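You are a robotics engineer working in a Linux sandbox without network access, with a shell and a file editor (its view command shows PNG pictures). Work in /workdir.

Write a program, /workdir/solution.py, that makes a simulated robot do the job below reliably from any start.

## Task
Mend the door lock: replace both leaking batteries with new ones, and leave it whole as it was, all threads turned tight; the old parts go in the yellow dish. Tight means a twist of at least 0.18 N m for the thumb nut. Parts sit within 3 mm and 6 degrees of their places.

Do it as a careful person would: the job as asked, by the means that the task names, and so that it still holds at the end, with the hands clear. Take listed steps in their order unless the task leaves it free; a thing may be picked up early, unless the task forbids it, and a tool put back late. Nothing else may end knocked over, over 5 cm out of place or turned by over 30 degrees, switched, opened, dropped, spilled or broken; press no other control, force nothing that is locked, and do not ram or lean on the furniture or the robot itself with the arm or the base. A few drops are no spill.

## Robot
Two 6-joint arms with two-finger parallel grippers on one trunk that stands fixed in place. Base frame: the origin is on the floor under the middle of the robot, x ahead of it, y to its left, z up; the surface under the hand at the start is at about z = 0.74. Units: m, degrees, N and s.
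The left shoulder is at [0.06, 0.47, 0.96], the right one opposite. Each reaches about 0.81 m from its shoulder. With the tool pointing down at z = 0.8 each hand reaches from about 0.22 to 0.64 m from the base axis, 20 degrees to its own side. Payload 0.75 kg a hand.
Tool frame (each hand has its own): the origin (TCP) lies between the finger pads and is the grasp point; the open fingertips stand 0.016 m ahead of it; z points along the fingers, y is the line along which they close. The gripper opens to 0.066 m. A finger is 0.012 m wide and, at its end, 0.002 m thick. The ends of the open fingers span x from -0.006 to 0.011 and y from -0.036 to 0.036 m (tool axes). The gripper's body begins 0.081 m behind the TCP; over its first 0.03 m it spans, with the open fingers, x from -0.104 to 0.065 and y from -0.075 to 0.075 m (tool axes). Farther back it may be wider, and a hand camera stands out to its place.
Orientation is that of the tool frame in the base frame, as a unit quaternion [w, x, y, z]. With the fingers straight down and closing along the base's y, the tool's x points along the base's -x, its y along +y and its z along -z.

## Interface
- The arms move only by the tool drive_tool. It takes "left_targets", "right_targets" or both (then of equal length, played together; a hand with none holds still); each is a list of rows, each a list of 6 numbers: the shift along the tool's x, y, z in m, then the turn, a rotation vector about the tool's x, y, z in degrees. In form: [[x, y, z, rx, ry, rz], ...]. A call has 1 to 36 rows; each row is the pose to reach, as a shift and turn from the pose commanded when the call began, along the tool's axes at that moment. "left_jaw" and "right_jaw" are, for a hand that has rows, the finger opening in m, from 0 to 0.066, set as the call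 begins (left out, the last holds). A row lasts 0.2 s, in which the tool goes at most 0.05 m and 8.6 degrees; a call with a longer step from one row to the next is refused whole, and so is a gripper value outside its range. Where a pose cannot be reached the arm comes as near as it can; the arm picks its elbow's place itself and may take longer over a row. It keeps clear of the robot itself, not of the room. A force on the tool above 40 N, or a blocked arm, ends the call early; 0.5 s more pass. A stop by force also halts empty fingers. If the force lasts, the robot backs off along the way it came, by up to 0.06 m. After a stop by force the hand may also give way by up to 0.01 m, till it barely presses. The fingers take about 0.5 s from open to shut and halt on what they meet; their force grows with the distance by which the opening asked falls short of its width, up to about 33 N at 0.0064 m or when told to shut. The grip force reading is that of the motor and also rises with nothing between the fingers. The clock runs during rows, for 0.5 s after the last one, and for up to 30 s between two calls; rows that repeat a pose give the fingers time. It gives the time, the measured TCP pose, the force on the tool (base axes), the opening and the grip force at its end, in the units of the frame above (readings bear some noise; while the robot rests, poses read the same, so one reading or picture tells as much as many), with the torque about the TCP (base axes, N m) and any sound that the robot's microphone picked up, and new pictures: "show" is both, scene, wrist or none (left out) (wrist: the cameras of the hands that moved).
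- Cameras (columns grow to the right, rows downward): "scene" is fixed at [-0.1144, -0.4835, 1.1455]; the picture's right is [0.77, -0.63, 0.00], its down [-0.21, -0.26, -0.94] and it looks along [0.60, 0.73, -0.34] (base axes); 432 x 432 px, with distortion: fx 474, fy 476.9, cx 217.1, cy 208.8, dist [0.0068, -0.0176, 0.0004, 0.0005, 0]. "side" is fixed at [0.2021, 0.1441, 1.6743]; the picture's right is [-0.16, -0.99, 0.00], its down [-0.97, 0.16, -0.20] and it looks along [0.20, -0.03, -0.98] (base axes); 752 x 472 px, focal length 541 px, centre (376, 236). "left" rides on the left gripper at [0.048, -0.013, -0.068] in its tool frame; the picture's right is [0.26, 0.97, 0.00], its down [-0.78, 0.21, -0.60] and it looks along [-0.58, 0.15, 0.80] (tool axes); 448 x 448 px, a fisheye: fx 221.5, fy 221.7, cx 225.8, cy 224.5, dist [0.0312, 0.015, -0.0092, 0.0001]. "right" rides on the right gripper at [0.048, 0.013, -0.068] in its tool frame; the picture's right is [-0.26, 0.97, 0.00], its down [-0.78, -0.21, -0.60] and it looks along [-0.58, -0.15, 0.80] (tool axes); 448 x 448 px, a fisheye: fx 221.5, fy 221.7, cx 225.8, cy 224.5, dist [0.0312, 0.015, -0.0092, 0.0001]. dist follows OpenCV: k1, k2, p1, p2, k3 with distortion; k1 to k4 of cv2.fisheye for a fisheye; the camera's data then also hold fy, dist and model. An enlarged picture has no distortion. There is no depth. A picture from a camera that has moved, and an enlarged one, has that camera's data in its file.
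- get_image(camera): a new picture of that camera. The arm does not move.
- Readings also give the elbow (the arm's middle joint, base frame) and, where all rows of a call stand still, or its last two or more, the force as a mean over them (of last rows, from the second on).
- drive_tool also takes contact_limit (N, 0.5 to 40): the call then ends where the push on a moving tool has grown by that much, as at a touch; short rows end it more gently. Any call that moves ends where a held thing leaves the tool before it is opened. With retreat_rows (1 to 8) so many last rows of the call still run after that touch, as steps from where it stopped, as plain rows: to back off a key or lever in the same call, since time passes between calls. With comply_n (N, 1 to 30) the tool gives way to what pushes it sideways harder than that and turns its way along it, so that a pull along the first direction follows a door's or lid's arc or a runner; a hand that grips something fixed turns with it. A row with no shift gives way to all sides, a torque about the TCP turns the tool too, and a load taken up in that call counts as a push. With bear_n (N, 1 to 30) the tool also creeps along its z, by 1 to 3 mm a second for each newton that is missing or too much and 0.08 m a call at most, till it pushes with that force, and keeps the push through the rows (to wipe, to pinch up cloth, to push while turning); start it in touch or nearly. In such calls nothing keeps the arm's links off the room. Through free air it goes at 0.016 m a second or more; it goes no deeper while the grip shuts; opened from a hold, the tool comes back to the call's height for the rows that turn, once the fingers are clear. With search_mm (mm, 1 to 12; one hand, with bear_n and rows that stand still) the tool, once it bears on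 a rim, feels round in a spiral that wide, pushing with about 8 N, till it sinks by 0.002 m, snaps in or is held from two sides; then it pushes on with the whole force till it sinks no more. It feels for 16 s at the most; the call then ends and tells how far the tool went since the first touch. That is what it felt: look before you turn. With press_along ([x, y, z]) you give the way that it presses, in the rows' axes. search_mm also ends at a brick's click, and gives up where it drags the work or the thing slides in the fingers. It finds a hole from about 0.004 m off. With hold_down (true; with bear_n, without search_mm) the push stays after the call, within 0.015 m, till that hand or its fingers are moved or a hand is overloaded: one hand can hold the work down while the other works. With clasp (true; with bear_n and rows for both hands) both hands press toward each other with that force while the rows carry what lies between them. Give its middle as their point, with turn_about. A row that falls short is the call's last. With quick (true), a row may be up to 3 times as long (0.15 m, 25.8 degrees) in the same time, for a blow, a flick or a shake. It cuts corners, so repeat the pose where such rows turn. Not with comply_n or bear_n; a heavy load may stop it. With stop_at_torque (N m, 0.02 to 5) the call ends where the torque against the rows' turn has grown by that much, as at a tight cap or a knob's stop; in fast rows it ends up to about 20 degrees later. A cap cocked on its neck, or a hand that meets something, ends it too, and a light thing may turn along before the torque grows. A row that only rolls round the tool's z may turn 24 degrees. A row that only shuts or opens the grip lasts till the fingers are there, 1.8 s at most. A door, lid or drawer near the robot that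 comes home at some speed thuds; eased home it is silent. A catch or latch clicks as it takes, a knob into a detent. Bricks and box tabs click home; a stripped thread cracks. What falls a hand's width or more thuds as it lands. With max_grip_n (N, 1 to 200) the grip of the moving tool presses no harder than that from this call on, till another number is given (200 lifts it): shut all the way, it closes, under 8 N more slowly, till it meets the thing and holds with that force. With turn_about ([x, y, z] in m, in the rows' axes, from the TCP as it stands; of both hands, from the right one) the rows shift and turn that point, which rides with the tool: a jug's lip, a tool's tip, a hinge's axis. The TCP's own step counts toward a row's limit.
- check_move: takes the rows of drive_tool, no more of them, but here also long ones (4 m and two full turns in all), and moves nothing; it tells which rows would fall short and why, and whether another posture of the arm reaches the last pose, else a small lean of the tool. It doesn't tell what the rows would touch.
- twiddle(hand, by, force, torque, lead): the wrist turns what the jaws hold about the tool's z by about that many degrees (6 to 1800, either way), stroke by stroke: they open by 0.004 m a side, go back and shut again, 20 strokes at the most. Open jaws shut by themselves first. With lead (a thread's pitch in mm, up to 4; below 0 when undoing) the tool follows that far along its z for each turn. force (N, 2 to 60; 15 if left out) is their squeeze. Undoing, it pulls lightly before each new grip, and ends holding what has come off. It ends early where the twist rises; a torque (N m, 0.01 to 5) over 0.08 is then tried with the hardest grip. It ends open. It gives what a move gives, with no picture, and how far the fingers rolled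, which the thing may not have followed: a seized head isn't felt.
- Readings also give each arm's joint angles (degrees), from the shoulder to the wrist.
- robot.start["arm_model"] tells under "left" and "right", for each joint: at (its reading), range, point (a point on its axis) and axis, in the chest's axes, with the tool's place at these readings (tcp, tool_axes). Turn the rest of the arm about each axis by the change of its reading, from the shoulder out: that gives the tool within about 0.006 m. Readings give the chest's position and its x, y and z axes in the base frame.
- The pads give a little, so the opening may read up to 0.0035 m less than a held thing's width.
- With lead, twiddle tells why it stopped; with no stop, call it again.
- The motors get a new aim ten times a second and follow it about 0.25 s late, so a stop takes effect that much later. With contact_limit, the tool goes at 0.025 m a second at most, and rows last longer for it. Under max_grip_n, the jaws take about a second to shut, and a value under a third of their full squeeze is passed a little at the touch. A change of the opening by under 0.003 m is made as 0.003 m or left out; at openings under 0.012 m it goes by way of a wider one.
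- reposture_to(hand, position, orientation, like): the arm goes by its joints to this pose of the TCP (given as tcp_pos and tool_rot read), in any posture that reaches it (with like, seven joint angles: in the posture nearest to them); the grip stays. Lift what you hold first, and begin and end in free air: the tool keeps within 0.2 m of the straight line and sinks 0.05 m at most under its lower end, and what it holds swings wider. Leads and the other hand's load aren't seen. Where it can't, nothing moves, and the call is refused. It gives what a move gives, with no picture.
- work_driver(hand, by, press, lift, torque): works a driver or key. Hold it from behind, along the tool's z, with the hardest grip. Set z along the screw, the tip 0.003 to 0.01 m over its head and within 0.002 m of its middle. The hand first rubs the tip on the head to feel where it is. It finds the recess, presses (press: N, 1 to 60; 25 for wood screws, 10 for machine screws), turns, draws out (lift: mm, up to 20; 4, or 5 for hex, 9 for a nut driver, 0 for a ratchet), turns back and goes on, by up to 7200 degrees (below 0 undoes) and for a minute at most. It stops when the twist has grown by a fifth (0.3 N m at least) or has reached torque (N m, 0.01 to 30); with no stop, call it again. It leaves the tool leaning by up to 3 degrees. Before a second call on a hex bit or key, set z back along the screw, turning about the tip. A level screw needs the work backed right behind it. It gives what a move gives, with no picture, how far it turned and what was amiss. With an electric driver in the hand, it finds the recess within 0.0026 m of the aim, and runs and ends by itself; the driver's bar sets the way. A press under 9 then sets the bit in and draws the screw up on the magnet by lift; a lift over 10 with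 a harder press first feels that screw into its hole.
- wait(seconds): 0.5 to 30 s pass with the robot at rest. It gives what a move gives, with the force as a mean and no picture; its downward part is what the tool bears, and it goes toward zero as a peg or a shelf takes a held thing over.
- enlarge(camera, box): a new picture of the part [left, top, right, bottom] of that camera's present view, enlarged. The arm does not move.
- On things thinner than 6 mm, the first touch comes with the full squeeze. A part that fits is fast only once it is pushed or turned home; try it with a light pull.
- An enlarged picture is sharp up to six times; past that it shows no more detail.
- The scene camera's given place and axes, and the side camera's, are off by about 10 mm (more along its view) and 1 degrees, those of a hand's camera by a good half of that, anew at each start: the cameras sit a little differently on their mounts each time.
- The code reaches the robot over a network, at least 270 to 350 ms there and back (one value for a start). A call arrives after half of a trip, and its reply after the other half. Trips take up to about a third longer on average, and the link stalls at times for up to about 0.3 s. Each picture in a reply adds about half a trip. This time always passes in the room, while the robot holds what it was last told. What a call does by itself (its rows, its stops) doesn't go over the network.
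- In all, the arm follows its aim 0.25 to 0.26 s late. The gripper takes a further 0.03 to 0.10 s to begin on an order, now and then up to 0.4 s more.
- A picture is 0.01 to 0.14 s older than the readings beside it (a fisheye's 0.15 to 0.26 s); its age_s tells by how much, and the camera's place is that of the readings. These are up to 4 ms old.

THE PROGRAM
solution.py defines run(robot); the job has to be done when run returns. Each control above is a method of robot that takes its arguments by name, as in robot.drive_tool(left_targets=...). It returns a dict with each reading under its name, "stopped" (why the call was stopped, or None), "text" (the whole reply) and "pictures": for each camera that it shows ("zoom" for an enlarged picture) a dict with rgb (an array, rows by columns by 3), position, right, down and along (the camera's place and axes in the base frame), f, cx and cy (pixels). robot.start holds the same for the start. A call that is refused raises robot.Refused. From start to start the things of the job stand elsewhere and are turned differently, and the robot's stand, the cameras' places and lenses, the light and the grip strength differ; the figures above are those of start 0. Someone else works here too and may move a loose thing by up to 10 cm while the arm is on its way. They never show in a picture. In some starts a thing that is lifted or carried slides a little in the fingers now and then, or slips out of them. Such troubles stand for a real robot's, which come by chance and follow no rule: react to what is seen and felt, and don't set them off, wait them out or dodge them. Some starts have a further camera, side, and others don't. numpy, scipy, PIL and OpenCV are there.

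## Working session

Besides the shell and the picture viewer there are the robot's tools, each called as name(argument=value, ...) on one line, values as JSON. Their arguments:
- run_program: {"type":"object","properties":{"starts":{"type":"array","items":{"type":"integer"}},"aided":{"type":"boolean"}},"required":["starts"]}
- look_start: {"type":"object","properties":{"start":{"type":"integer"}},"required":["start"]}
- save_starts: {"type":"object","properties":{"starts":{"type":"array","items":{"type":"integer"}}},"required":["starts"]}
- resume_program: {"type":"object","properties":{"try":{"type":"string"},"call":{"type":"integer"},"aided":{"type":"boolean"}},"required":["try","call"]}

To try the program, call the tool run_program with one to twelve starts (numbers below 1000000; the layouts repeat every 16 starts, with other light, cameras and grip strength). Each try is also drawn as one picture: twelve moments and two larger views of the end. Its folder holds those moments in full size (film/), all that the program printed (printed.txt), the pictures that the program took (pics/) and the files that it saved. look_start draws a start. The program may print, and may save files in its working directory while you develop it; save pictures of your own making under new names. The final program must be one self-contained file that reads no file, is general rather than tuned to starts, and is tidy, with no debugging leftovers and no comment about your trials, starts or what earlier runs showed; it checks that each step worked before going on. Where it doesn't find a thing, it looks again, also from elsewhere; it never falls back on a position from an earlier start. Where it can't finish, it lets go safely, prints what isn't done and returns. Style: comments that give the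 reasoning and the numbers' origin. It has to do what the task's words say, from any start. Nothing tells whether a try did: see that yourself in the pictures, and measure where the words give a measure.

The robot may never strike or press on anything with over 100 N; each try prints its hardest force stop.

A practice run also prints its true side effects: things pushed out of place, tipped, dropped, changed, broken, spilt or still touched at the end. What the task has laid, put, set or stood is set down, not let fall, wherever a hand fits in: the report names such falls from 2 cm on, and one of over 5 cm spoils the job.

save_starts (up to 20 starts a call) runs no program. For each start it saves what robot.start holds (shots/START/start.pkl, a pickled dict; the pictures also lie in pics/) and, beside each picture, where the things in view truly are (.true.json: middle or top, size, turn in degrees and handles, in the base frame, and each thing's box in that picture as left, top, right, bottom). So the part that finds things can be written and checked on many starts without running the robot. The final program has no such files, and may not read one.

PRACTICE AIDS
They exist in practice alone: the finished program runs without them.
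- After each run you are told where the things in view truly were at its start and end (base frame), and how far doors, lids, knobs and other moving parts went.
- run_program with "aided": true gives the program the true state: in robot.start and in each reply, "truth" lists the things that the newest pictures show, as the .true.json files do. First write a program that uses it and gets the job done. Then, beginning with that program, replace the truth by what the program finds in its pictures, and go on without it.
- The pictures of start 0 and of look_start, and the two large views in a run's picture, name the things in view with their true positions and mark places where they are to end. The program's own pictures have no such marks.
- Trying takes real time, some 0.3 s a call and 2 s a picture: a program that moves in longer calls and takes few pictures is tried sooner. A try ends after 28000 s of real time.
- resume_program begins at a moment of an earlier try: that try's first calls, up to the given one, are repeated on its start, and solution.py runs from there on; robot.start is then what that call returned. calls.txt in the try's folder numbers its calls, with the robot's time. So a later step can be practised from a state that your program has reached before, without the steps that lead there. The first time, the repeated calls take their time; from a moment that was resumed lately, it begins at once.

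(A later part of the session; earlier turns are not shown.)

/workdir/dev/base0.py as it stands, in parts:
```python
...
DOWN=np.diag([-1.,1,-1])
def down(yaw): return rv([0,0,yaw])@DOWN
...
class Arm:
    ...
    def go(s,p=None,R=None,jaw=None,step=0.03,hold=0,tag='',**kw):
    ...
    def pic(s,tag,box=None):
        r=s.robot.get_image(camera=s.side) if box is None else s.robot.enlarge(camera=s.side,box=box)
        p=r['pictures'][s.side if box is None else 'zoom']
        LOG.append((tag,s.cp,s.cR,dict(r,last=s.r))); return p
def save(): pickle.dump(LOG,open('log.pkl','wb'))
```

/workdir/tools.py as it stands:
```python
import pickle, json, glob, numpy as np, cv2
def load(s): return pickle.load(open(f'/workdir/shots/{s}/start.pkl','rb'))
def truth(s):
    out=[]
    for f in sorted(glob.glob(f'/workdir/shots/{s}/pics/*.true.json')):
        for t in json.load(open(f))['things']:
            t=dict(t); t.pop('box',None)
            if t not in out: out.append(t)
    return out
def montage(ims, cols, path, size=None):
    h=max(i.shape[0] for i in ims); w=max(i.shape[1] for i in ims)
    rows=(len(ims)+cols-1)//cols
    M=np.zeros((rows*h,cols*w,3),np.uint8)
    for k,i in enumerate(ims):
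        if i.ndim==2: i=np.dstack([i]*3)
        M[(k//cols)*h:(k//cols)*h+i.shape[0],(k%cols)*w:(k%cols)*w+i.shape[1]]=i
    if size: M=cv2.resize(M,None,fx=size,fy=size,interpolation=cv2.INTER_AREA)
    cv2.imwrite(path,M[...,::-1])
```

View /workdir/m.png

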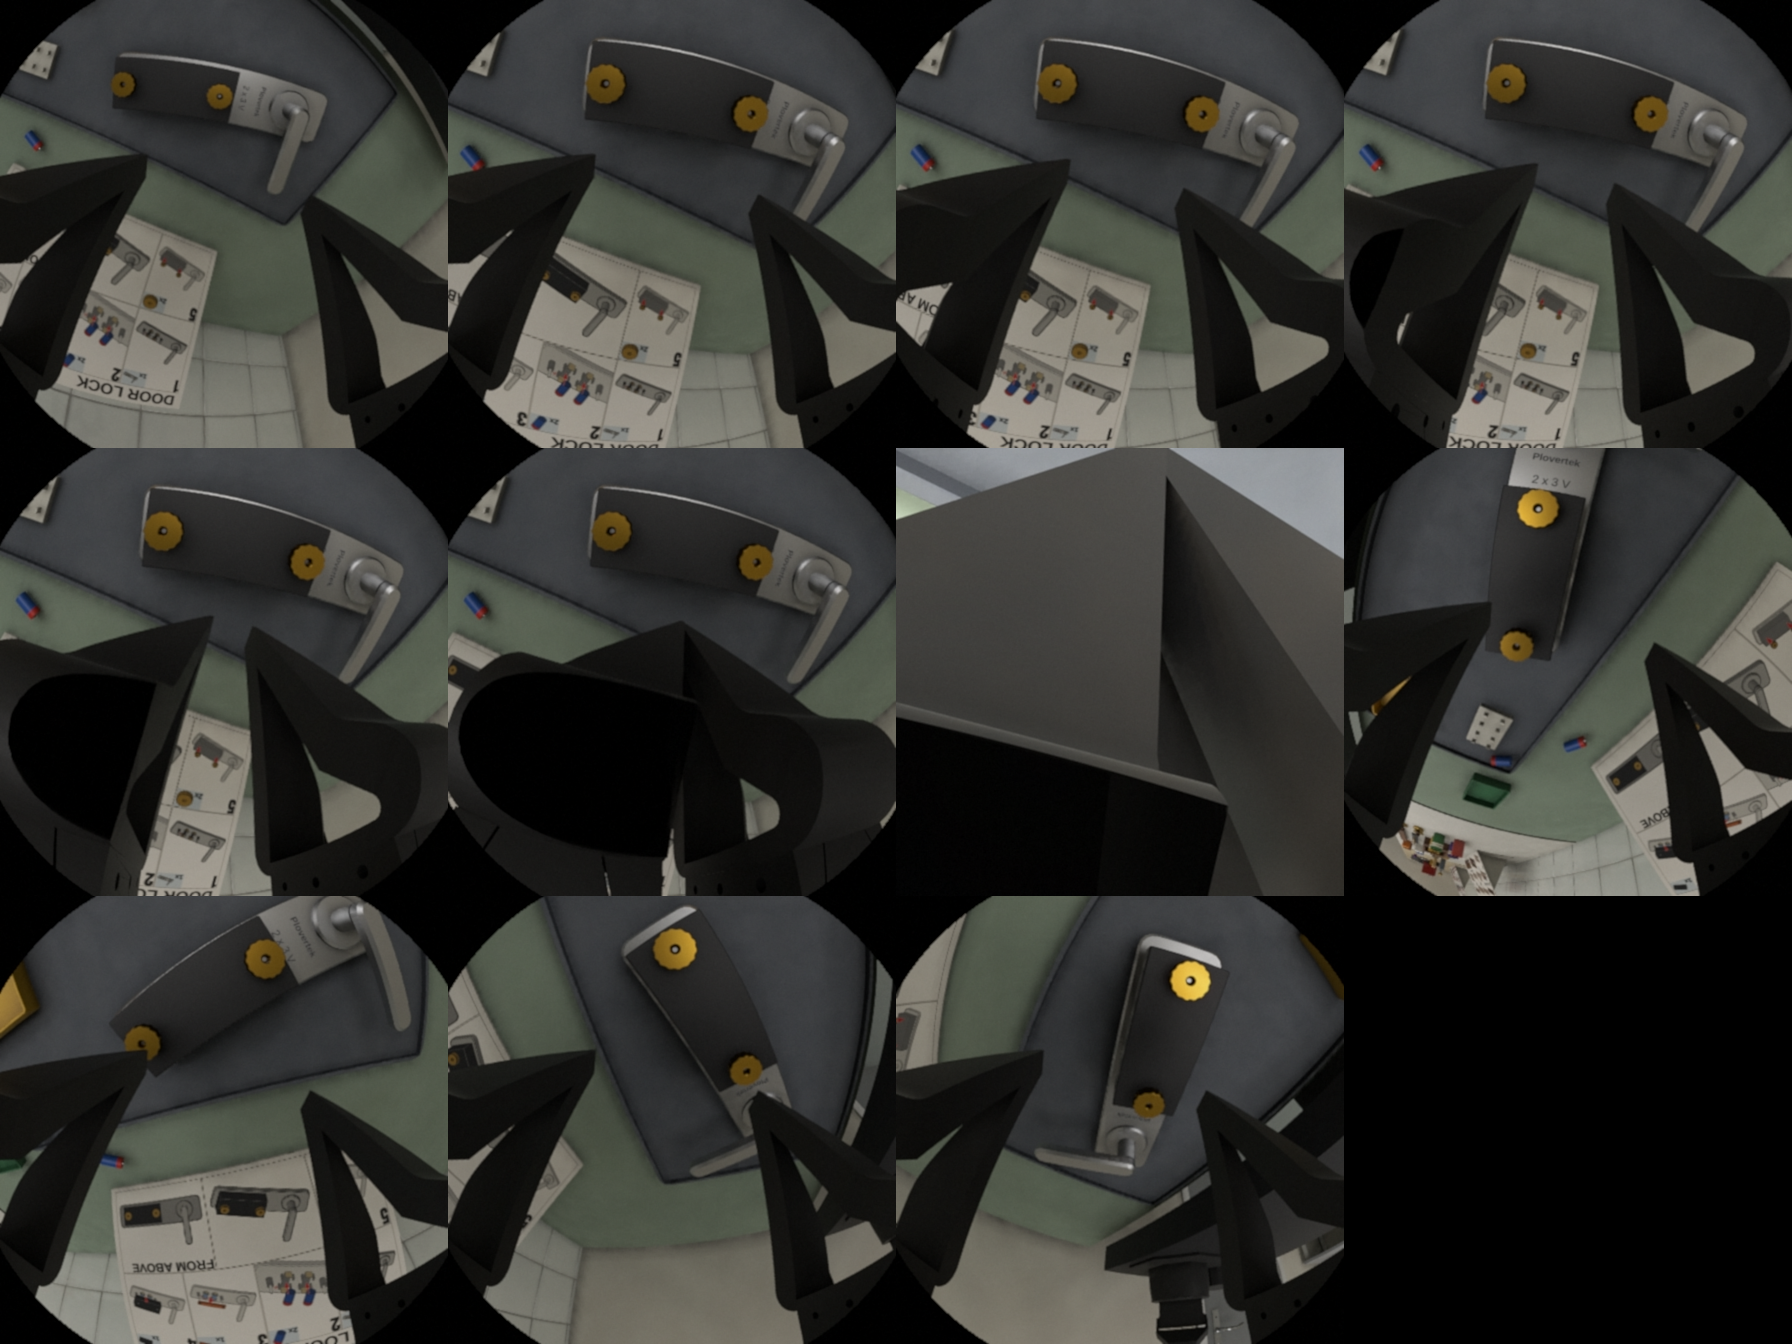

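```bash
cd /workdir; cat > dev/kin.py <<'E'
import numpy as np
from scipy.spatial.transform import Rotation as Rot
def quat(q): return Rot.from_quat([q[1],q[2],q[3],q[0]]).as_matrix()
def rv(v): return Rot.from_rotvec(np.radians(v)).as_matrix()
def vr(R): return np.degrees(Rot.from_matrix(R).as_rotvec())
J=[0,1,3,4,5,6]
class Kin:
    def __init__(s,start,side):
        m=start['arm_model'][side]; c=np.array(start['chest position'])
        s.at=np.array(m['at'])[J]; s.pt=np.array(m['point'])[J]+c; s.ax=np.array(m['axis'])[J]; s.ax/=np.linalg.norm(s.ax,axis=1)[:,None]
        s.p0=np.array(m['tcp'])+c; s.R0=Rot.from_matrix(np.array(m['tool_axes']).T).as_matrix(); s.rng=np.array(m['range'])[J]
    def fk(s,q,jac=False):
        R=np.eye(3); t=np.zeros(3); A=[];P=[]
        for i in range(6):
            A.append(R@s.ax[i]); P.append(R@s.pt[i]+t)
            r=rv(s.ax[i]*(q[i]-s.at[i])); t=R@(s.pt[i]-r@s.pt[i])+t; R=R@r
        p=R@s.p0+t; R=R@s.R0
        if not jac: return p,R
        A=np.array(A); P=np.array(P)
        return p,R,np.vstack([np.cross(A,p-P).T,A.T])
    def ik(s,p,R,q):
        q=np.array(q,float)
        for _ in range(30):
            a,b,Jm=s.fk(q,True); e=np.r_[p-a,np.radians(vr(R@b.T))]
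            if np.abs(e).max()<1e-7: break
            q+=np.degrees(np.linalg.solve(Jm,e))
        return q
E
python3 -c "
from tools import *
from dev.kin import *
np.set_printoptions(precision=2,suppress=True,linewidth=200)
K=Kin(load(0),'left')
L=pickle.load(open('runs/003_start0/log.pkl','rb'))
for t,p,R,r in L:
    if r.get('pictures'): continue
    q=np.array(r['left_joint angles'])[J]
    a,b,Jm=K.fk(q,True)
    qc=K.ik(p,R,q); qm=K.ik(np.array(r['left_tcp_pos']),quat(r['left_tool_rot']),q)
    tau=Jm.T@np.r_[r['left_contact_force'],r['left_moment']]
    print('%6s'%t,qc,'err',qm-qc,'fk',(a-r['left_tcp_pos'])*1000,'tau',tau)
"
```

```text
     a [43.15 16.42 83.62  0.04 79.99 62.1 ] err [-0.   -0.12 -0.49 -0.15  1.37 -0.33] fk [ 0.22 -0.24  0.06] tau [ 0.01  0.82  3.32 -0.02  2.36 -0.03]
     b [45.01 31.24 75.6   0.05 73.18 63.94] err [-0.03 -0.49  0.47 -0.17  1.03 -0.22] fk [ 0.07  0.07 -0.05] tau [-0.26  2.06  5.99 -0.09  4.05 -0.03]
   jaw [45.01 31.24 75.6   0.05 73.18 63.94] err [ 0.1  -0.26  0.13 -0.22  0.82 -0.19] fk [0.22 0.01 0.01] tau [-0.15  0.88  3.87  0.02  2.8   0.01]
   jaw [45.01 31.24 75.6   0.05 73.18 63.94] err [ 0.16 -0.21 -0.   -0.32  0.83  0.  ] fk [ 0.19  0.23 -0.55] tau [ 0.12  1.34  4.73  0.14  2.96 -0.01]
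   jaw [45.01 31.24 75.6   0.05 73.18 63.94] err [ 0.15 -0.14 -0.15 -0.25  0.83 -0.03] fk [ 0.15  0.47 -0.25] tau [-0.35  1.31  4.76 -0.11  3.01 -0.03]
   jaw [45.01 31.24 75.6   0.05 73.18 63.94] err [ 0.16 -0.09 -0.25 -0.25  0.87 -0.01] fk [-0.21 -0.19  0.25] tau [-0.01 -0.54  0.9   0.09  1.13  0.05]
       [45.01 31.24 75.6   0.05 73.18 63.94] err [ 0.16 -0.05 -0.28 -0.25  0.86 -0.01] fk [-0.15  0.22 -0.41] tau [-0.45  0.18  1.88 -0.1   1.38  0.  ]
  s0 1 [44.92 31.39 75.36  0.05 73.28 63.86] err [ 0.25 -0.17 -0.05 -0.25  0.75  0.08] fk [-0.15  0.32 -0.31] tau [0.02 1.36 4.87 0.11 3.1  0.03]
  s0 2 [44.84 31.53 75.11  0.05 73.38 63.78] err [ 0.32 -0.29  0.14 -0.25  0.68  0.14] fk [ 0.01 -0.03  0.09] tau [0.   1.23 4.43 0.09 2.82 0.04]
  s0 3 [44.76 31.67 74.87  0.05 73.49 63.7 ] err [ 0.34 -0.26  0.23 -0.25  0.56  0.17] fk [0.12 0.37 0.07] tau [0.45 1.96 6.22 0.31 3.8  0.1 ]
  s0 4 [44.68 31.81 74.62  0.05 73.59 63.62] err [ 0.34 -0.24  0.17 -0.25  0.61  0.17] fk [ 0.29  0.42 -0.35] tau [0.74 2.12 6.07 0.39 3.62 0.04]
  s0 6 [44.52 32.1  74.13  0.05 73.8  63.45] err [ 0.28 -0.28  0.26 -0.25  0.55  0.11] fk [0.32 0.14 0.12] tau [-0.1   2.2   5.96  0.1   3.53  0.08]
  s0 8 [44.36 32.39 73.63  0.05 74.01 63.29] err [ 0.28 -0.34  0.45 -0.25  0.42  0.11] fk [0.49 0.42 0.3 ] tau [0.49 1.83 5.88 0.31 3.63 0.09]
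 s0 12 [44.04 32.97 72.61  0.05 74.44 62.97] err [ 0.36 -0.29  0.37 -0.25  0.45  0.18] fk [0.07 0.33 0.11] tau [0.21 1.86 6.   0.18 3.78 0.05]
 s0 10 [44.2  32.68 73.12  0.05 74.22 63.13] err [ 0.23 -0.01 -0.14 -0.35  0.61 -0.03] fk [0.22 0.09 0.51] tau [0.14 0.69 2.53 0.16 1.67 0.05]
  s0 8 [44.36 32.39 73.63  0.05 74.01 63.29] err [ 0.03  0.34 -0.72 -0.26  0.91 -0.26] fk [-0.1   0.4  -0.26] tau [-0.15 -1.86 -2.76 -0.04 -1.29 -0.02]
  s0 6 [44.52 32.1  74.13  0.05 73.8  63.45] err [-0.03  0.57 -0.5  -0.27  0.88 -0.2 ] fk [ 0.07  0.07 -0.16] tau [-0.47 -2.07 -4.15 -0.19 -2.14 -0.02]
  s0 4 [44.68 31.81 74.62  0.05 73.59 63.62] err [-0.02  0.91 -0.48 -0.38  0.87 -0.16] fk [ 0.18  0.31 -0.15] tau [-0.42 -1.86 -4.73 -0.12 -2.71 -0.05]
  s0 2 [44.84 31.53 75.11  0.05 73.38 63.78] err [-0.06  1.1  -0.53 -0.19  0.86 -0.36] fk [ 0.35  0.2  -0.24] tau [-0.1  -1.13 -4.47 -0.01 -2.83 -0.03]
  s0 0 [45.01 31.24 75.6   0.05 73.18 63.94] err [-0.11  1.41 -0.53 -0.3   0.9  -0.38] fk [-0.03  0.25  0.27] tau [-0.59 -1.   -4.95 -0.22 -3.24 -0.  ]
 s0 -2 [45.17 30.96 76.08  0.05 72.98 64.11] err [-0.04  1.71 -0.74 -0.33  1.06 -0.3 ] fk [0.13 0.27 0.29] tau [-0.27 -1.11 -5.65 -0.13 -3.74 -0.04]
 s0 -4 [45.34 30.69 76.56  0.05 72.78 64.27] err [-0.01  1.81 -0.47 -0.3   0.84 -0.39] fk [0.38 0.11 0.4 ] tau [-0.15 -0.94 -5.9  -0.03 -4.03 -0.03]
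  s0 0 [45.01 31.24 75.6   0.05 73.18 63.94] err [ 0.31  1.26  0.38 -0.3   0.55 -0.07] fk [ 0.18  0.21 -0.1 ] tau [0.13 3.24 3.85 0.13 1.34 0.02]
  s1 1 [44.92 31.1  75.84  0.05 73.08 63.86] err [ 0.28  1.34  0.09 -0.33  0.59  0.13] fk [ 0.05  0.05 -0.31] tau [0.12 2.36 1.59 0.12 0.08 0.05]
  s1 2 [44.84 30.96 76.08  0.05 72.98 63.78] err [ 0.31  1.49 -0.22 -0.33  0.76  0.16] fk [0.34 0.36 0.24] tau [ 0.44 -0.32 -4.14  0.22 -3.    0.05]
  s1 3 [44.76 30.82 76.32  0.05 72.88 63.69] err [ 0.32  1.54 -0.28 -0.33  0.77  0.18] fk [ 0.24 -0.44  0.34] tau [ 0.39 -0.01 -3.62  0.27 -2.76  0.1 ]
  s1 4 [44.68 30.69 76.56  0.05 72.78 63.61] err [ 0.33  1.65 -0.5  -0.34  0.87  0.19] fk [ 0.08  0.02 -0.25] tau [ 0.85 -0.02 -3.71  0.41 -2.81  0.03]
  s1 6 [44.51 30.41 77.03  0.05 72.59 63.44] err [ 0.33  1.97 -0.87 -0.32  1.08  0.07] fk [0.39 0.22 0.53] tau [ 0.24 -1.37 -5.93  0.18 -3.82  0.08]
  s1 8 [44.34 30.14 77.5   0.05 72.39 63.28] err [ 0.31  2.   -0.78 -0.33  0.96  0.05] fk [0.57 0.13 0.37] tau [ 0.41 -0.36 -5.52  0.21 -3.96  0.02]
 s1 12 [44.   29.6  78.42  0.05 72.01 62.94] err [ 0.35  1.96 -0.65 -0.34  0.87  0.1 ] fk [0.21 0.43 0.29] tau [ 0.71 -1.34 -6.49  0.28 -4.22 -0.  ]
 s1 10 [44.17 29.87 77.96  0.05 72.2  63.11] err [ 0.17  1.67 -0.17 -0.34  0.69  0.05] fk [0.21 0.33 0.19] tau [ 0.29  1.27 -0.97  0.15 -1.33  0.03]
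  s1 8 [44.34 30.14 77.5   0.05 72.39 63.28] err [-0.04  1.33  0.35 -0.27  0.42 -0.18] fk [ 0.11  0.33 -0.11] tau [-0.04  3.09  2.45  0.    0.3  -0.02]
  s1 6 [44.51 30.41 77.03  0.05 72.59 63.44] err [-0.14  1.06  0.68 -0.36  0.28 -0.38] fk [0.38 0.38 0.62] tau [-0.26  3.17  3.82 -0.04  1.3   0.03]
  s1 4 [44.68 30.69 76.56  0.05 72.78 63.61] err [-0.09  0.77  0.5  -0.31  0.5  -0.35] fk [ 0.08 -0.08  0.26] tau [-0.36  3.12  4.53 -0.09  1.89 -0.03]
  s1 2 [44.84 30.96 76.08  0.05 72.98 63.78] err [-0.11  0.48  0.39 -0.36  0.58 -0.36] fk [ 0.47 -0.15  0.21] tau [-0.28  2.83  4.98 -0.07  2.39 -0.01]
  s1 0 [45.01 31.24 75.6   0.05 73.18 63.94] err [-0.07  0.15  0.36 -0.34  0.54 -0.33] fk [0.49 0.03 0.18] tau [-0.15  2.82  5.45 -0.04  2.79 -0.05]
 s1 -2 [45.17 31.53 75.11  0.05 73.38 64.11] err [-0.02 -0.15  0.72 -0.36  0.31 -0.28] fk [ 0.09  0.41 -0.02] tau [-0.24  1.66  5.11 -0.06  3.05 -0.01]
 s1 -4 [45.33 31.81 74.62  0.05 73.59 64.27] err [-0.03 -0.39  0.52 -0.41  0.43 -0.27] fk [-0.19 -0.15  0.37] tau [-0.57  2.23  6.14 -0.21  3.64 -0.03]
  s1 0 [45.01 31.24 75.6   0.05 73.18 63.94] err [ 0.31  0.21 -0.4  -0.32  0.82  0.16] fk [0.2  0.16 0.47] tau [ 0.23 -2.08 -3.38  0.13 -1.5   0.07]
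  s2 1 [45.01 31.18 75.5   0.05 73.34 63.94] err [ 0.32  0.3  -0.29 -0.39  0.71  0.07] fk [-0.05  0.21  0.27] tau [ 0.01 -0.95 -1.08  0.02 -0.44  0.02]
  s2 2 [45.01 31.12 75.4   0.05 73.49 63.94] err [ 0.32  0.35 -0.16 -0.39  0.53  0.07] fk [-0.13  0.19 -0.49] tau [ 0.04 -0.83 -1.04  0.04 -0.56  0.03]
  s2 3 [45.01 31.07 75.31  0.05 73.65 63.94] err [ 0.3   0.39  0.   -0.39  0.32  0.05] fk [-0.13 -0.01 -0.29] tau [ 0.08  0.07 -0.34  0.09 -0.55  0.02]
  s2 4 [45.01 31.01 75.21  0.05 73.81 63.94] err [ 0.25  0.43  0.15 -0.29  0.21 -0.02] fk [-0.17 -0.06 -0.28] tau [ 0.79  0.42  0.2   0.4  -0.27  0.04]
  s2 6 [45.01 30.89 75.01  0.05 74.12 63.94] err [ 0.29  0.52  0.37 -0.33  0.15  0.13] fk [-0.03  0.01  0.49] tau [ 0.02  1.12  1.01  0.03  0.06 -0.02]
  s2 8 [45.01 30.78 74.81  0.05 74.44 63.94] err [ 0.3   0.69  0.38 -0.44  0.31  0.07] fk [-0.36  0.05  0.02] tau [-0.15  1.99  2.16 -0.04  0.59  0.02]
 s2 12 [45.01 30.56 74.39  0.05 75.08 63.94] err [ 0.32  0.89  0.62 -0.42  0.45  0.08] fk [ 0.37 -0.38  0.46] tau [-0.02  3.32  4.39  0.02  1.72  0.04]
 s2 10 [45.01 30.67 74.6   0.05 74.76 63.94] err [ 0.29  0.76  0.35 -0.35  0.76  0.03] fk [-0.17  0.07 -0.03] tau [0.05 2.07 3.36 0.07 1.66 0.03]
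  s2 8 [45.01 30.78 74.81  0.05 74.44 63.94] err [ 0.24  0.66  0.08 -0.25  0.78 -0.05] fk [-0.09 -0.12  0.23] tau [ 0.22  0.55 -0.68  0.11 -0.58  0.05]
  s2 6 [45.01 30.89 75.01  0.05 74.12 63.94] err [ 0.29  0.51 -0.09 -0.4   0.71  0.04] fk [-0.26 -0.07  0.11] tau [-0.1  -0.76 -2.1   0.04 -1.09  0.05]
  s2 4 [45.01 31.01 75.21  0.05 73.81 63.94] err [ 0.27  0.41 -0.24 -0.36  0.71  0.01] fk [-0.47  0.14 -0.01] tau [ 0.05 -1.34 -2.94  0.05 -1.5   0.01]
  s2 2 [45.01 31.12 75.4   0.05 73.49 63.94] err [ 0.25  0.31 -0.33 -0.39  0.74  0.11] fk [-0.34 -0.4   0.17] tau [ 0.29 -2.39 -3.89  0.15 -1.75  0.04]
  s2 0 [45.01 31.24 75.6   0.05 73.18 63.94] err [ 0.26  0.19 -0.47 -0.39  0.99  0.12] fk [-0.59 -0.05 -0.02] tau [ 0.05 -1.56 -2.41  0.09 -0.95  0.01]
 s2 -2 [45.01 31.37 75.79  0.05 72.87 63.94] err [ 0.23  0.03 -0.47 -0.35  0.9  -0.03] fk [-0.36 -0.38  0.06] tau [-0.28 -2.61 -3.59 -0.09 -1.42  0.02]
 s2 -4 [45.01 31.49 75.98  0.05 72.56 63.94] err [ 0.3  -0.01 -0.51 -0.44  0.93  0.07] fk [-0.33 -0.12  0.46] tau [ 0.02 -3.23 -3.55  0.03 -1.11  0.04]
  s2 0 [45.01 31.24 75.6   0.05 73.18 63.94] err [ 0.28  0.17  0.1  -0.42  0.28  0.04] fk [0.27 0.4  0.16] tau [ 0.26 -0.23 -0.6   0.11 -0.6   0.02]
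     y [ 45.02  31.23  75.62  -0.02  73.19 -26.02] err [ 0.11  0.19  0.09 -0.07  0.67  0.35] fk [0.41 0.53 0.18] tau [0.49 0.27 1.03 0.15 0.81 0.03]
     y [45.02 31.24 75.6   0.02 73.2  18.96] err [ 0.15  0.22 -0.   -0.23  0.72 -0.14] fk [0.47 0.25 0.57] tau [-0.09 -0.77 -1.55  0.07 -0.66  0.02]
     y [ 45.    31.23  75.62   0.05  73.14 108.93] err [ 0.13  0.21  0.01 -0.22  0.68 -0.37] fk [ 0.06  0.39 -0.38] tau [-0.02  0.38  1.76  0.12  1.29  0.02]
     y [ 45.    31.21  75.65   0.03  73.1  153.94] err [ 0.16  0.28 -0.13 -0.31  0.84 -0.11] fk [0.5  0.21 0.02] tau [-0.27 -0.85 -1.06 -0.08 -0.2  -0.04]
```

```bash
cd /workdir; cat dev/base0.py > solution.py; cat >> solution.py <<'E'
def run(robot):
    T={t['name']:t for t in robot.start['truth']}
    c=np.array(T['battery cover']['centre']); yaw=T['battery cover']['yaw']+90
    L=Arm(robot,'left')
    L.cR=DOWN
    L.go(c+[0.1,0.0,0.15],down(yaw),tag='a')
    L.pic('f0',[110,110,350,260])
    L.pic('f1',[120,130,180,190])
    L.pic('f2',[280,175,340,235])
    L.go(jaw=0.02,hold=3); L.pic('f3',[195,140,275,220])
    L.go(jaw=0.066,hold=3)
    for k,(dy,h,b) in enumerate([(-90,0.1,0.0),(-90,0.06,0.0),(-45,0.1,0.0),(0,0.1,0.02),(0,0.06,0.0),(45,0.1,0.0),(90,0.1,0.0),(90,0.06,0.0)]):
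        R=down(yaw+dy)
        L.go(c+[0,0,h+0.02]-R[:,0]*b,R,tag='y'); L.go(c+[0,0,h]-R[:,0]*b,R,tag='y',hold=2); L.pic('w%d'%k); L.pic('y%d'%k,[110,20,340,250])
    save()
E
```

```text
(no output)
```

run_program(starts=[0], aided=true)

```text
start 0: the program ran to its end; ended at 44 s after 39 calls; force stops 0; side effects: none; picture: runs/004_start0/film.png
truly, at the start (base frame, m): door lock middle [0.392, 0.184, 0.778], turned -71.0 degrees; battery cover middle [0.379, 0.121, 0.779], turned -71.0 degrees; fresh battery middle [0.541, -0.064, 0.748], turned -31.0 degrees; fresh battery middle [0.456, -0.158, 0.755], turned 121.0 degrees; thumb nut middle [0.363, 0.169, 0.803], turned -71.0 degrees; thumb nut middle [0.395, 0.074, 0.803], turned -71.0 degrees; yellow dish top [0.279, -0.101, 0.75], turned -90.0 degrees; yellow dish middle [0.279, -0.101, 0.758], turned -90.0 degrees; repair tray middle [0.34, 0.093, 0.747], turned -90.0 degrees; cell rest middle [0.414, -0.097, 0.753], turned -90.0 degrees; leaflet middle [0.7, 0.099, 0.873], turned -90.0 degrees; recycling tub middle [0.468, -0.31, 0.75], turned -90.0 degrees
truly, at the end (base frame, m): door lock middle [0.392, 0.184, 0.778], turned -71.0 degrees; battery cover middle [0.379, 0.121, 0.779], turned -71.0 degrees; fresh battery middle [0.541, -0.064, 0.748], turned -31.0 degrees; fresh battery middle [0.456, -0.158, 0.755], turned 121.0 degrees; thumb nut middle [0.363, 0.169, 0.803], turned -71.0 degrees; thumb nut middle [0.395, 0.074, 0.803], turned -71.0 degrees; yellow dish top [0.279, -0.101, 0.75], turned -90.0 degrees; repair tray middle [0.34, 0.093, 0.747], turned -90.0 degrees; cell rest middle [0.414, -0.097, 0.753], turned -90.0 degrees; yellow dish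 middle [0.279, -0.101, 0.758], turned -90.0 degrees; leaflet middle [0.7, 0.099, 0.873], turned -90.0 degrees; recycling tub middle [0.468, -0.31, 0.75], turned -90.0 degrees
.479 0.121 0.929] err mm [-1.   1.9  2. ] rot [ 0.4   0.41 -0.36] F [-7.7  6.7  0. ] M [-0.01  0.02 -0.01] w 0.0201 stop None
 t 8.3 cmd [0.479 0.121 0.929] err mm [-1.   1.7  1.8] rot [ 0.4   0.41 -0.36] F [-7.7  6.3 -0.2] M [ 0.04 -0.04  0.02] w 0.0661 stop None
y t 11.6 cmd [0.379 0.121 0.899] err mm [  0.    3.  -12.5] rot [1.5  1.32 0.63] F [ 14.1 -15.8  -1. ] M [0.18 0.21 0.01] w 0.0661 stop None
y t 13.0 cmd [0.379 0.121 0.879] err mm [-0.6  1.3  0.2] rot [0.77 0.29 0.22] F [ 5.  -5.3  2.9] M [0.22 0.3  0.03] w 0.0661 stop None
y t 15.2 cmd [0.379 0.121 0.859] err mm [0.3 0.3 6.6] rot [ 0.19 -0.13  0.22] F [ 3.5 -3.8  4.7] M [0.21 0.28 0.09] w 0.0661 stop None
y t 16.6 cmd [0.379 0.121 0.839] err mm [0.5 0.6 5.6] rot [ 0.19 -0.13  0.22] F [ 2.5 -2.8  5.3] M [0.22 0.28 0.04] w 0.0661 stop None
y t 19.8 cmd [0.379 0.121 0.899] err mm [ -4.3   4.3 -16.6] rot [ 2.03  1.65 -0.6 ] F [-2.3  2.1 -7.3] M [-0.19 -0.28 -0.04] w 0.0661 stop None
y t 21.2 cmd [0.379 0.121 0.879] err mm [-0.4  0.4  0.4] rot [ 0.66  0.32 -0.35] F [ 7.  -8.   3.7] M [ 0.34  0.19 -0.05] w 0.0661 stop None
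y t 24.4 cmd [0.3979 0.1275 0.899 ] err mm [-4.   1.6 -2.2] rot [ 0.94  0.62 -0.7 ] F [-11.2  10.   -3.4] M [-0.27 -0.17  0.03] w 0.0661 stop None
y t 25.9 cmd [0.3979 0.1275 0.879 ] err mm [-0.3 -1.   6.8] rot [ 0.24 -0.08 -0.36] F [ 3.7 -3.7  4.9] M [0.2  0.3  0.02] w 0.0661 stop None
y t 28.0 cmd [0.379 0.121 0.859] err mm [3.3 1.2 6.5] rot [ 0.24 -0.08 -0.24] F [ 4.  -3.5  4.6] M [ 0.17  0.22 -0.01] w 0.0661 stop None
y t 29.4 cmd [0.379 0.121 0.839] err mm [2.7 1.4 5.5] rot [ 0.24 -0.08 -0.24] F [ 3.2 -4.1  5.6] M [ 0.21  0.27 -0.01] w 0.0661 stop None
y t 32.7 cmd [0.379 0.121 0.899] err mm [ -3.4   5.2 -16.4] rot [ 1.92  1.47 -0.5 ] F [-1.5  0.8 -8.6] M [-0.29 -0.17 -0.02] w 0.0661 stop None
y t 34.1 cmd [0.379 0.121 0.879] err mm [-0.1  1.5  0.4] rot [ 0.64  0.27 -0.4 ] F [ 6.8 -7.4  3. ] M [ 0.34  0.17 -0.06] w 0.0661 stop None
y t 37.3 cmd [0.379 0.121 0.899] err mm [ -3.5   4.7 -14.6] rot [ 1.89  1.47 -0.68] F [-2.9  3.9 -8.5] M [-0.24 -0.27 -0.08] w 0.0661 stop None
y t 38.7 cmd [0.379 0.121 0.879] err mm [-0.1  1.   1.4] rot [ 0.55  0.17 -0.2 ] F [ 3.1 -4.8  2.4] M [-0.02  0.11  0.01] w 0.0661 stop None
y t 40.9 cmd [0.379 0.121 0.859] err mm [0.6 0.4 6.9] rot [ 0.19 -0.13 -0.2 ] F [ 3.1 -3.5  5.9] M [0.2  0.25 0.02] w 0.0661 stop None
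y t 42.3 cmd [0.379 0.121 0.839] err mm [0.6 0.9 4.7] rot [ 0.25 -0.04 -0.2 ] F [ 2.2 -1.3  5.5] M [0.15 0.21 0.  ] w 0.0661 stop None
```

```bash
cd /workdir; cat >> tools.py <<'E'
def lastrun(k=-1): return sorted(glob.glob('/workdir/runs/*'))[k]
def logpics(run):
    L=pickle.load(open(run+'/log.pkl','rb'))
    return {t:dict(list(r['pictures'].values())[0],last=r.get('last')) for t,p,R,r in L if r.get('pictures')}
E
python3 -c "
from tools import *
P=logpics(lastrun())
for t,p in P.items(): print(t,p['f'],p['cx'],p['cy'])
montage([p['rgb'] for t,p in P.items() if t[0]!='w'],4,'m.png')"
```

```text
f0 342.9 214.2 300.8
f1 1340.9 730.8 656.3
f2 1397.6 -348.8 360.3
f3 1164.0 171.6 471.4
w0 221.5 225.8 224.5
y0 280.8 225.8 405.4
w1 221.5 225.8 224.5
y1 280.8 225.8 405.4
w2 221.5 225.8 224.5
y2 280.8 225.8 405.4
w3 221.5 225.8 224.5
y3 280.8 225.8 405.4
w4 221.5 225.8 224.5
y4 280.8 225.8 405.4
w5 221.5 225.8 224.5
y5 280.8 225.8 405.4
w6 221.5 225.8 224.5
y6 280.8 225.8 405.4
w7 221.5 225.8 224.5
y7 280.8 225.8 405.4
```

View /workdir/m.png

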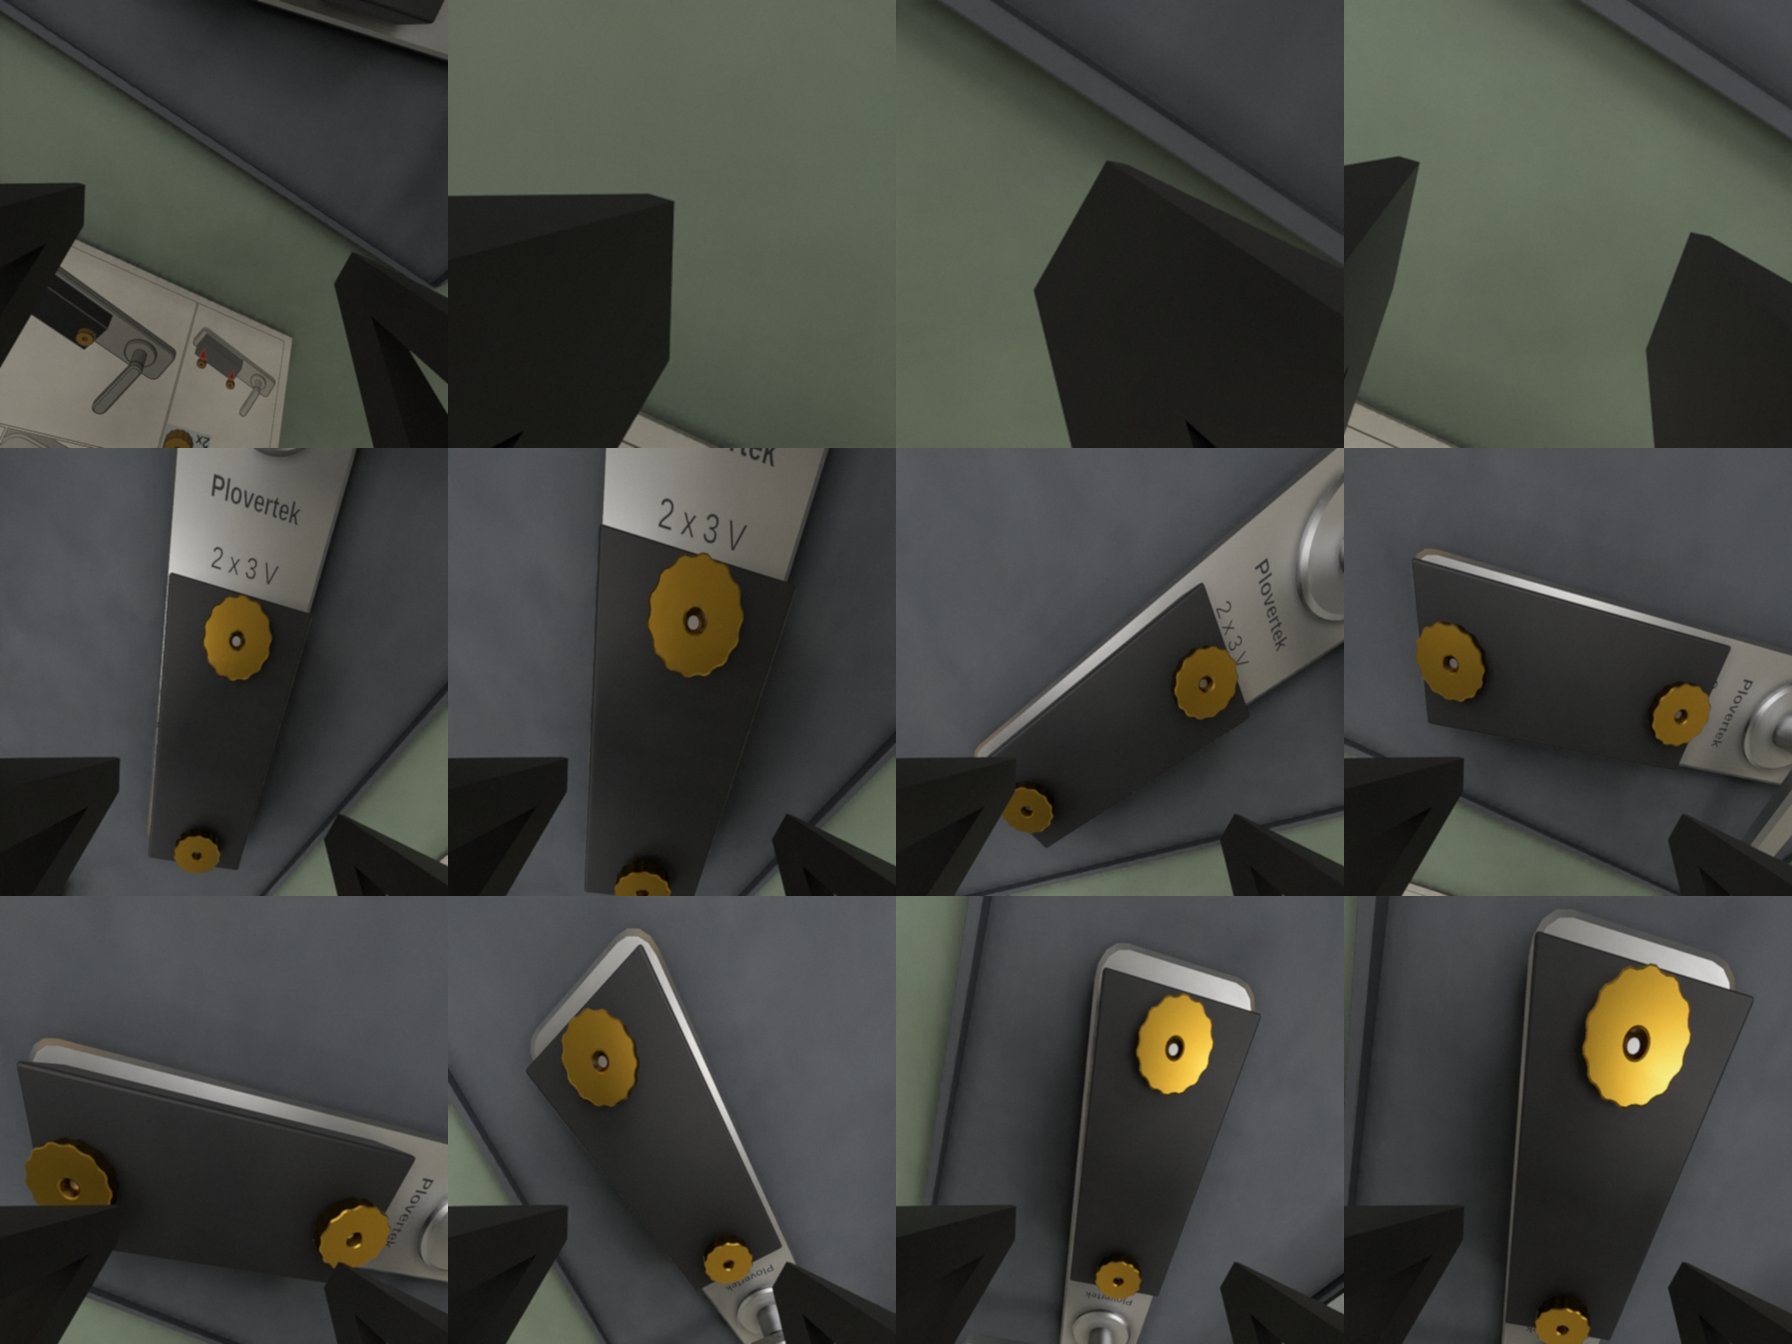

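```bash
cd /workdir; cat > dev/vis0.py <<'E'
import numpy as np, cv2
from dev.kin import *
from scipy.ndimage import map_coordinates, gaussian_filter1d
def H(R,p):
    T=np.eye(4); T[:3,:3]=R; T[:3,3]=p; return T
inv=np.linalg.inv
def app(T,X): return np.asarray(X)@T[:3,:3].T+T[:3,3]
class Cam:
    def __init__(s,p):
        s.rgb=p['rgb']; s.f=np.array([p['f'],p.get('fy',p['f'])]); s.c=np.array([p['cx'],p['cy']]); s.k=p['dist'] if p.get('model')=='fisheye' else None
        s.T=H(Rot.from_matrix(np.c_[p['right'],p['down'],p['along']]).as_matrix(),p['position'])
    def proj(s,X):
        X=np.asarray(X,float)
        if s.k is None: return X[...,:2]/np.maximum(X[...,2:],1e-4)*s.f+s.c
        r=np.maximum(np.hypot(X[...,0],X[...,1]),1e-9); t=np.arctan2(r,X[...,2]); k=s.k
        d=t*(1+k[0]*t**2+k[1]*t**4+k[2]*t**6+k[3]*t**8)
        return X[...,:2]*(d/r)[...,None]*s.f+s.c
    def ray(s,uv):
        m=(np.asarray(uv,float)-s.c)/s.f
        if s.k is None:
            v=np.concatenate([m,np.ones(m.shape[:-1]+(1,))],-1); return v/np.linalg.norm(v,axis=-1,keepdims=True)
        d=np.maximum(np.linalg.norm(m,axis=-1),1e-9); t=d.copy(); k=s.k
        for _ in range(8): t=d/(1+k[0]*t**2+k[1]*t**4+k[2]*t**6+k[3]*t**8)
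        return np.concatenate([m*(np.sin(t)/d)[...,None],np.cos(t)[...,None]],-1)
def seg(a,b,step=0.003):
    a=np.array(a,float); b=np.array(b,float); n=max(2,int(np.linalg.norm(b-a)/step)); t=(np.arange(n)+.5)/n
    return a+t[:,None]*(b-a),np.tile((b-a)/np.linalg.norm(b-a),(n,1))
def circ(c,r,n=48):
    t=np.arange(n)*2*np.pi/n
    return np.array(c)+r*np.c_[np.cos(t),np.sin(t),0*t],np.c_[-np.sin(t),np.cos(t),0*t]
def cat(l): return tuple(np.concatenate(x) for x in zip(*l))
def search(cam,img,uv,n,rad):
    s=np.arange(-rad-1,rad+1.01,0.5); t=np.c_[-n[:,1],n[:,0]]
    P=uv[:,None,None]+s[None,:,None,None]*n[:,None,None]+np.array([-1.5,0,1.5])[None,None,:,None]*t[:,None,None]
    v=cv2.remap(img,P[...,0].reshape(len(uv),-1).astype('f4'),P[...,1].reshape(len(uv),-1).astype('f4'),cv2.INTER_LINEAR,borderMode=cv2.BORDER_REPLICATE).reshape(len(uv),len(s),3,-1).mean(2)
    g=np.linalg.norm(gaussian_filter1d(v,1.6,axis=1,order=1,mode='nearest'),axis=2)*2
    pk=(g[:,1:-1]>=g[:,:-2])&(g[:,1:-1]>g[:,2:])
    sc=np.where(pk,np.minimum(g[:,1:-1],12)*np.exp(-.5*(s[1:-1]/rad)**2),0); i=sc.argmax(1)+1; a=np.arange(len(uv))
    den=g[a,i-1]-2*g[a,i]+g[a,i+1]
    return s[i]+0.25*(g[a,i-1]-g[a,i+1])/np.minimum(den,-1e-9),np.where(sc.max(1)>0,g[a,i],0)
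def fit(cam,T,X,D,radii=(12,8,5,3,2,2),mask=None,gmin=1.2):
    img=cam.rgb.astype('f4'); h,w=img.shape[:2]
    for rad in radii:
        Y=app(T,X); uv=cam.proj(Y); t=cam.proj(app(T,X+D*1e-4))-uv; t/=np.linalg.norm(t,axis=1)[:,None]; n=np.c_[t[:,1],-t[:,0]]
        ok=(uv>3).all(1)&(uv<[w-4,h-4]).all(1)
        if mask is not None: ok&=~mask[np.clip(uv[:,1],0,h-1).astype(int),np.clip(uv[:,0],0,w-1).astype(int)]
        d,g=search(cam,img,uv,n,rad); ok&=g>gmin
        tgt=uv+d[:,None]*n; c=Y[ok].mean(0)
        for it in range(6):
            Y=app(T,X); r=((tgt-cam.proj(Y))*n).sum(1)
            G=np.stack([((cam.proj(Y+e*1e-5)-cam.proj(Y))*n).sum(1)/1e-5 for e in np.eye(3)],1)
            Jm=np.c_[G,np.cross(Y-c,G)]; W=ok/(1+(r/(rad*.25))**2)
            x=np.linalg.solve(Jm.T@(Jm*W[:,None])+np.diag([1e3]*3+[1e1]*3),Jm.T@(W*r))
            R=rv(np.degrees(x[3:])); T=H(R,c+x[:3]-R@c)@T
    return T,r,ok,tgt
def draw(cam,T,X,z=2,col=(0,255,0),im=None):
    if im is None: im=cv2.resize(np.clip((cam.rgb/255.)**.7*255,0,255).astype('u1'),None,fx=z,fy=z,interpolation=cv2.INTER_CUBIC)
    for u in cam.proj(app(T,X)):
        if np.abs(u).max()<5000: cv2.circle(im,tuple(np.round((u+.5)*z-.5).astype(int)),1,col,-1)
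    return im
E
cat > a1.py <<'E'
from tools import *
from dev.vis0 import *
np.set_printoptions(precision=2,suppress=True,linewidth=200)
P=logpics('runs/004_start0')
W=H(rv([0,0,-71]),[0.379,0.1213,0.762])
c=[(-.066,-.029,.034),(.066,-.029,.034),(.066,.029,.034),(-.066,.029,.034)]
X,D=cat([seg(c[i],c[(i+1)%4]) for i in range(4)]+[circ([x,0,.048],.0126) for x in(-.05,.05)])
nuts={0:[(238,191),(197,406)],1:[(247,168),(194,440)],2:[(309,235),(132,363)],3:[(338,268),(108,214)],4:[(353,343),(68,290)],5:[(280,368),(151,163)],6:[(222,384),(279,150)],7:[(218,432),(292,140)]}
ims=[]
for k in range(8):
    cam=Cam(P['y%d'%k]); T=inv(cam.T)@W
    a=cam.ray(nuts[k]); b=app(T,[[-.05,0,.048],[.05,0,.048]]); b/=np.linalg.norm(b,axis=1)[:,None]
    T=H(Rot.align_vectors(a,b)[0].as_matrix(),[0,0,0])@T
    T,r,ok,_=fit(cam,T,X,D)
    C=W@inv(T); l=P['y%d'%k]['last']; TR=H(quat(l['left_tool_rot']),l['left_tcp_pos'])
    TT=C@inv(cam.T)@TR
    print(k,'rms %.2f'%np.median(np.abs(r[ok])),ok.sum(),'base: dp',(TT[:3,3]-TR[:3,3])*1000,'dr',vr(TT[:3,:3]@TR[:3,:3].T),'tool: dp',(inv(TR)@TT)[:3,3]*1000,'dr',vr(TR[:3,:3].T@TT[:3,:3]),l['left_joint angles'])
    ims.append(draw(cam,T,X,1))
montage(ims,4,'m.png')
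E
python3 a1.py
```

```text
0 rms 0.20 216 base: dp [ 6.89 -2.98 -6.14] dr [ 3.25 -0.3  -2.82] tool: dp [-5.17  5.53  6.06] dr [-1.4   2.97  2.8 ] [47.6, 28.9, 0.0, 83.7, -0.3, 68.2, -23.1]
1 rms 0.36 177 base: dp [ 6.29 -3.18 -6.29] dr [ 2.81 -0.72 -3.05] tool: dp [-5.09  4.87  6.29] dr [-1.61  2.41  3.05] [47.6, 31.6, 0.0, 86.2, -0.3, 62.3, -23.1]
2 rms 0.42 202 base: dp [10.21  1.91 -6.66] dr [ 3.03 -1.16 -2.9 ] tool: dp [-8.37  6.19  6.62] dr [-3.26  0.28  2.87] [47.6, 29.0, 0.0, 83.4, -0.1, 68.4, 21.2]
3 rms 0.28 218 base: dp [ 8.96  6.67 -5.2 ] dr [ 3.26 -1.09 -2.83] tool: dp [-10.6    3.43   5.24] dr [-2.74 -2.09  2.83] [45.5, 29.9, 0.0, 80.6, -0.1, 69.6, 64.1]
4 rms 0.41 180 base: dp [ 9.24  6.5  -5.45] dr [ 2.52 -1.19 -3.65] tool: dp [-10.83   3.17   5.49] dr [-2.   -1.95  3.65] [47.3, 31.7, 0.0, 86.0, -0.2, 62.4, 66.2]
5 rms 0.28 212 base: dp [ 4.92 11.18 -5.11] dr [ 2.79 -1.15 -2.93] tool: dp [-12.16   0.52   5.21] dr [-0.19 -3.03  2.9 ] [47.6, 28.8, 0.0, 83.8, -0.2, 68.0, 111.2]
6 rms 0.23 220 base: dp [-0.1  10.96 -5.14] dr [ 2.63 -0.94 -2.86] tool: dp [-10.35  -3.44   5.24] dr [ 1.77 -2.19  2.84] [47.6, 28.7, 0.0, 83.6, -0.2, 68.1, 156.4]
7 rms 0.34 204 base: dp [-0.24 10.23 -5.31] dr [ 2.53 -0.75 -3.16] tool: dp [-9.74 -3.06  5.35] dr [ 1.54 -2.15  3.16] [47.6, 31.6, 0.0, 86.4, -0.3, 62.1, 156.5]
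```

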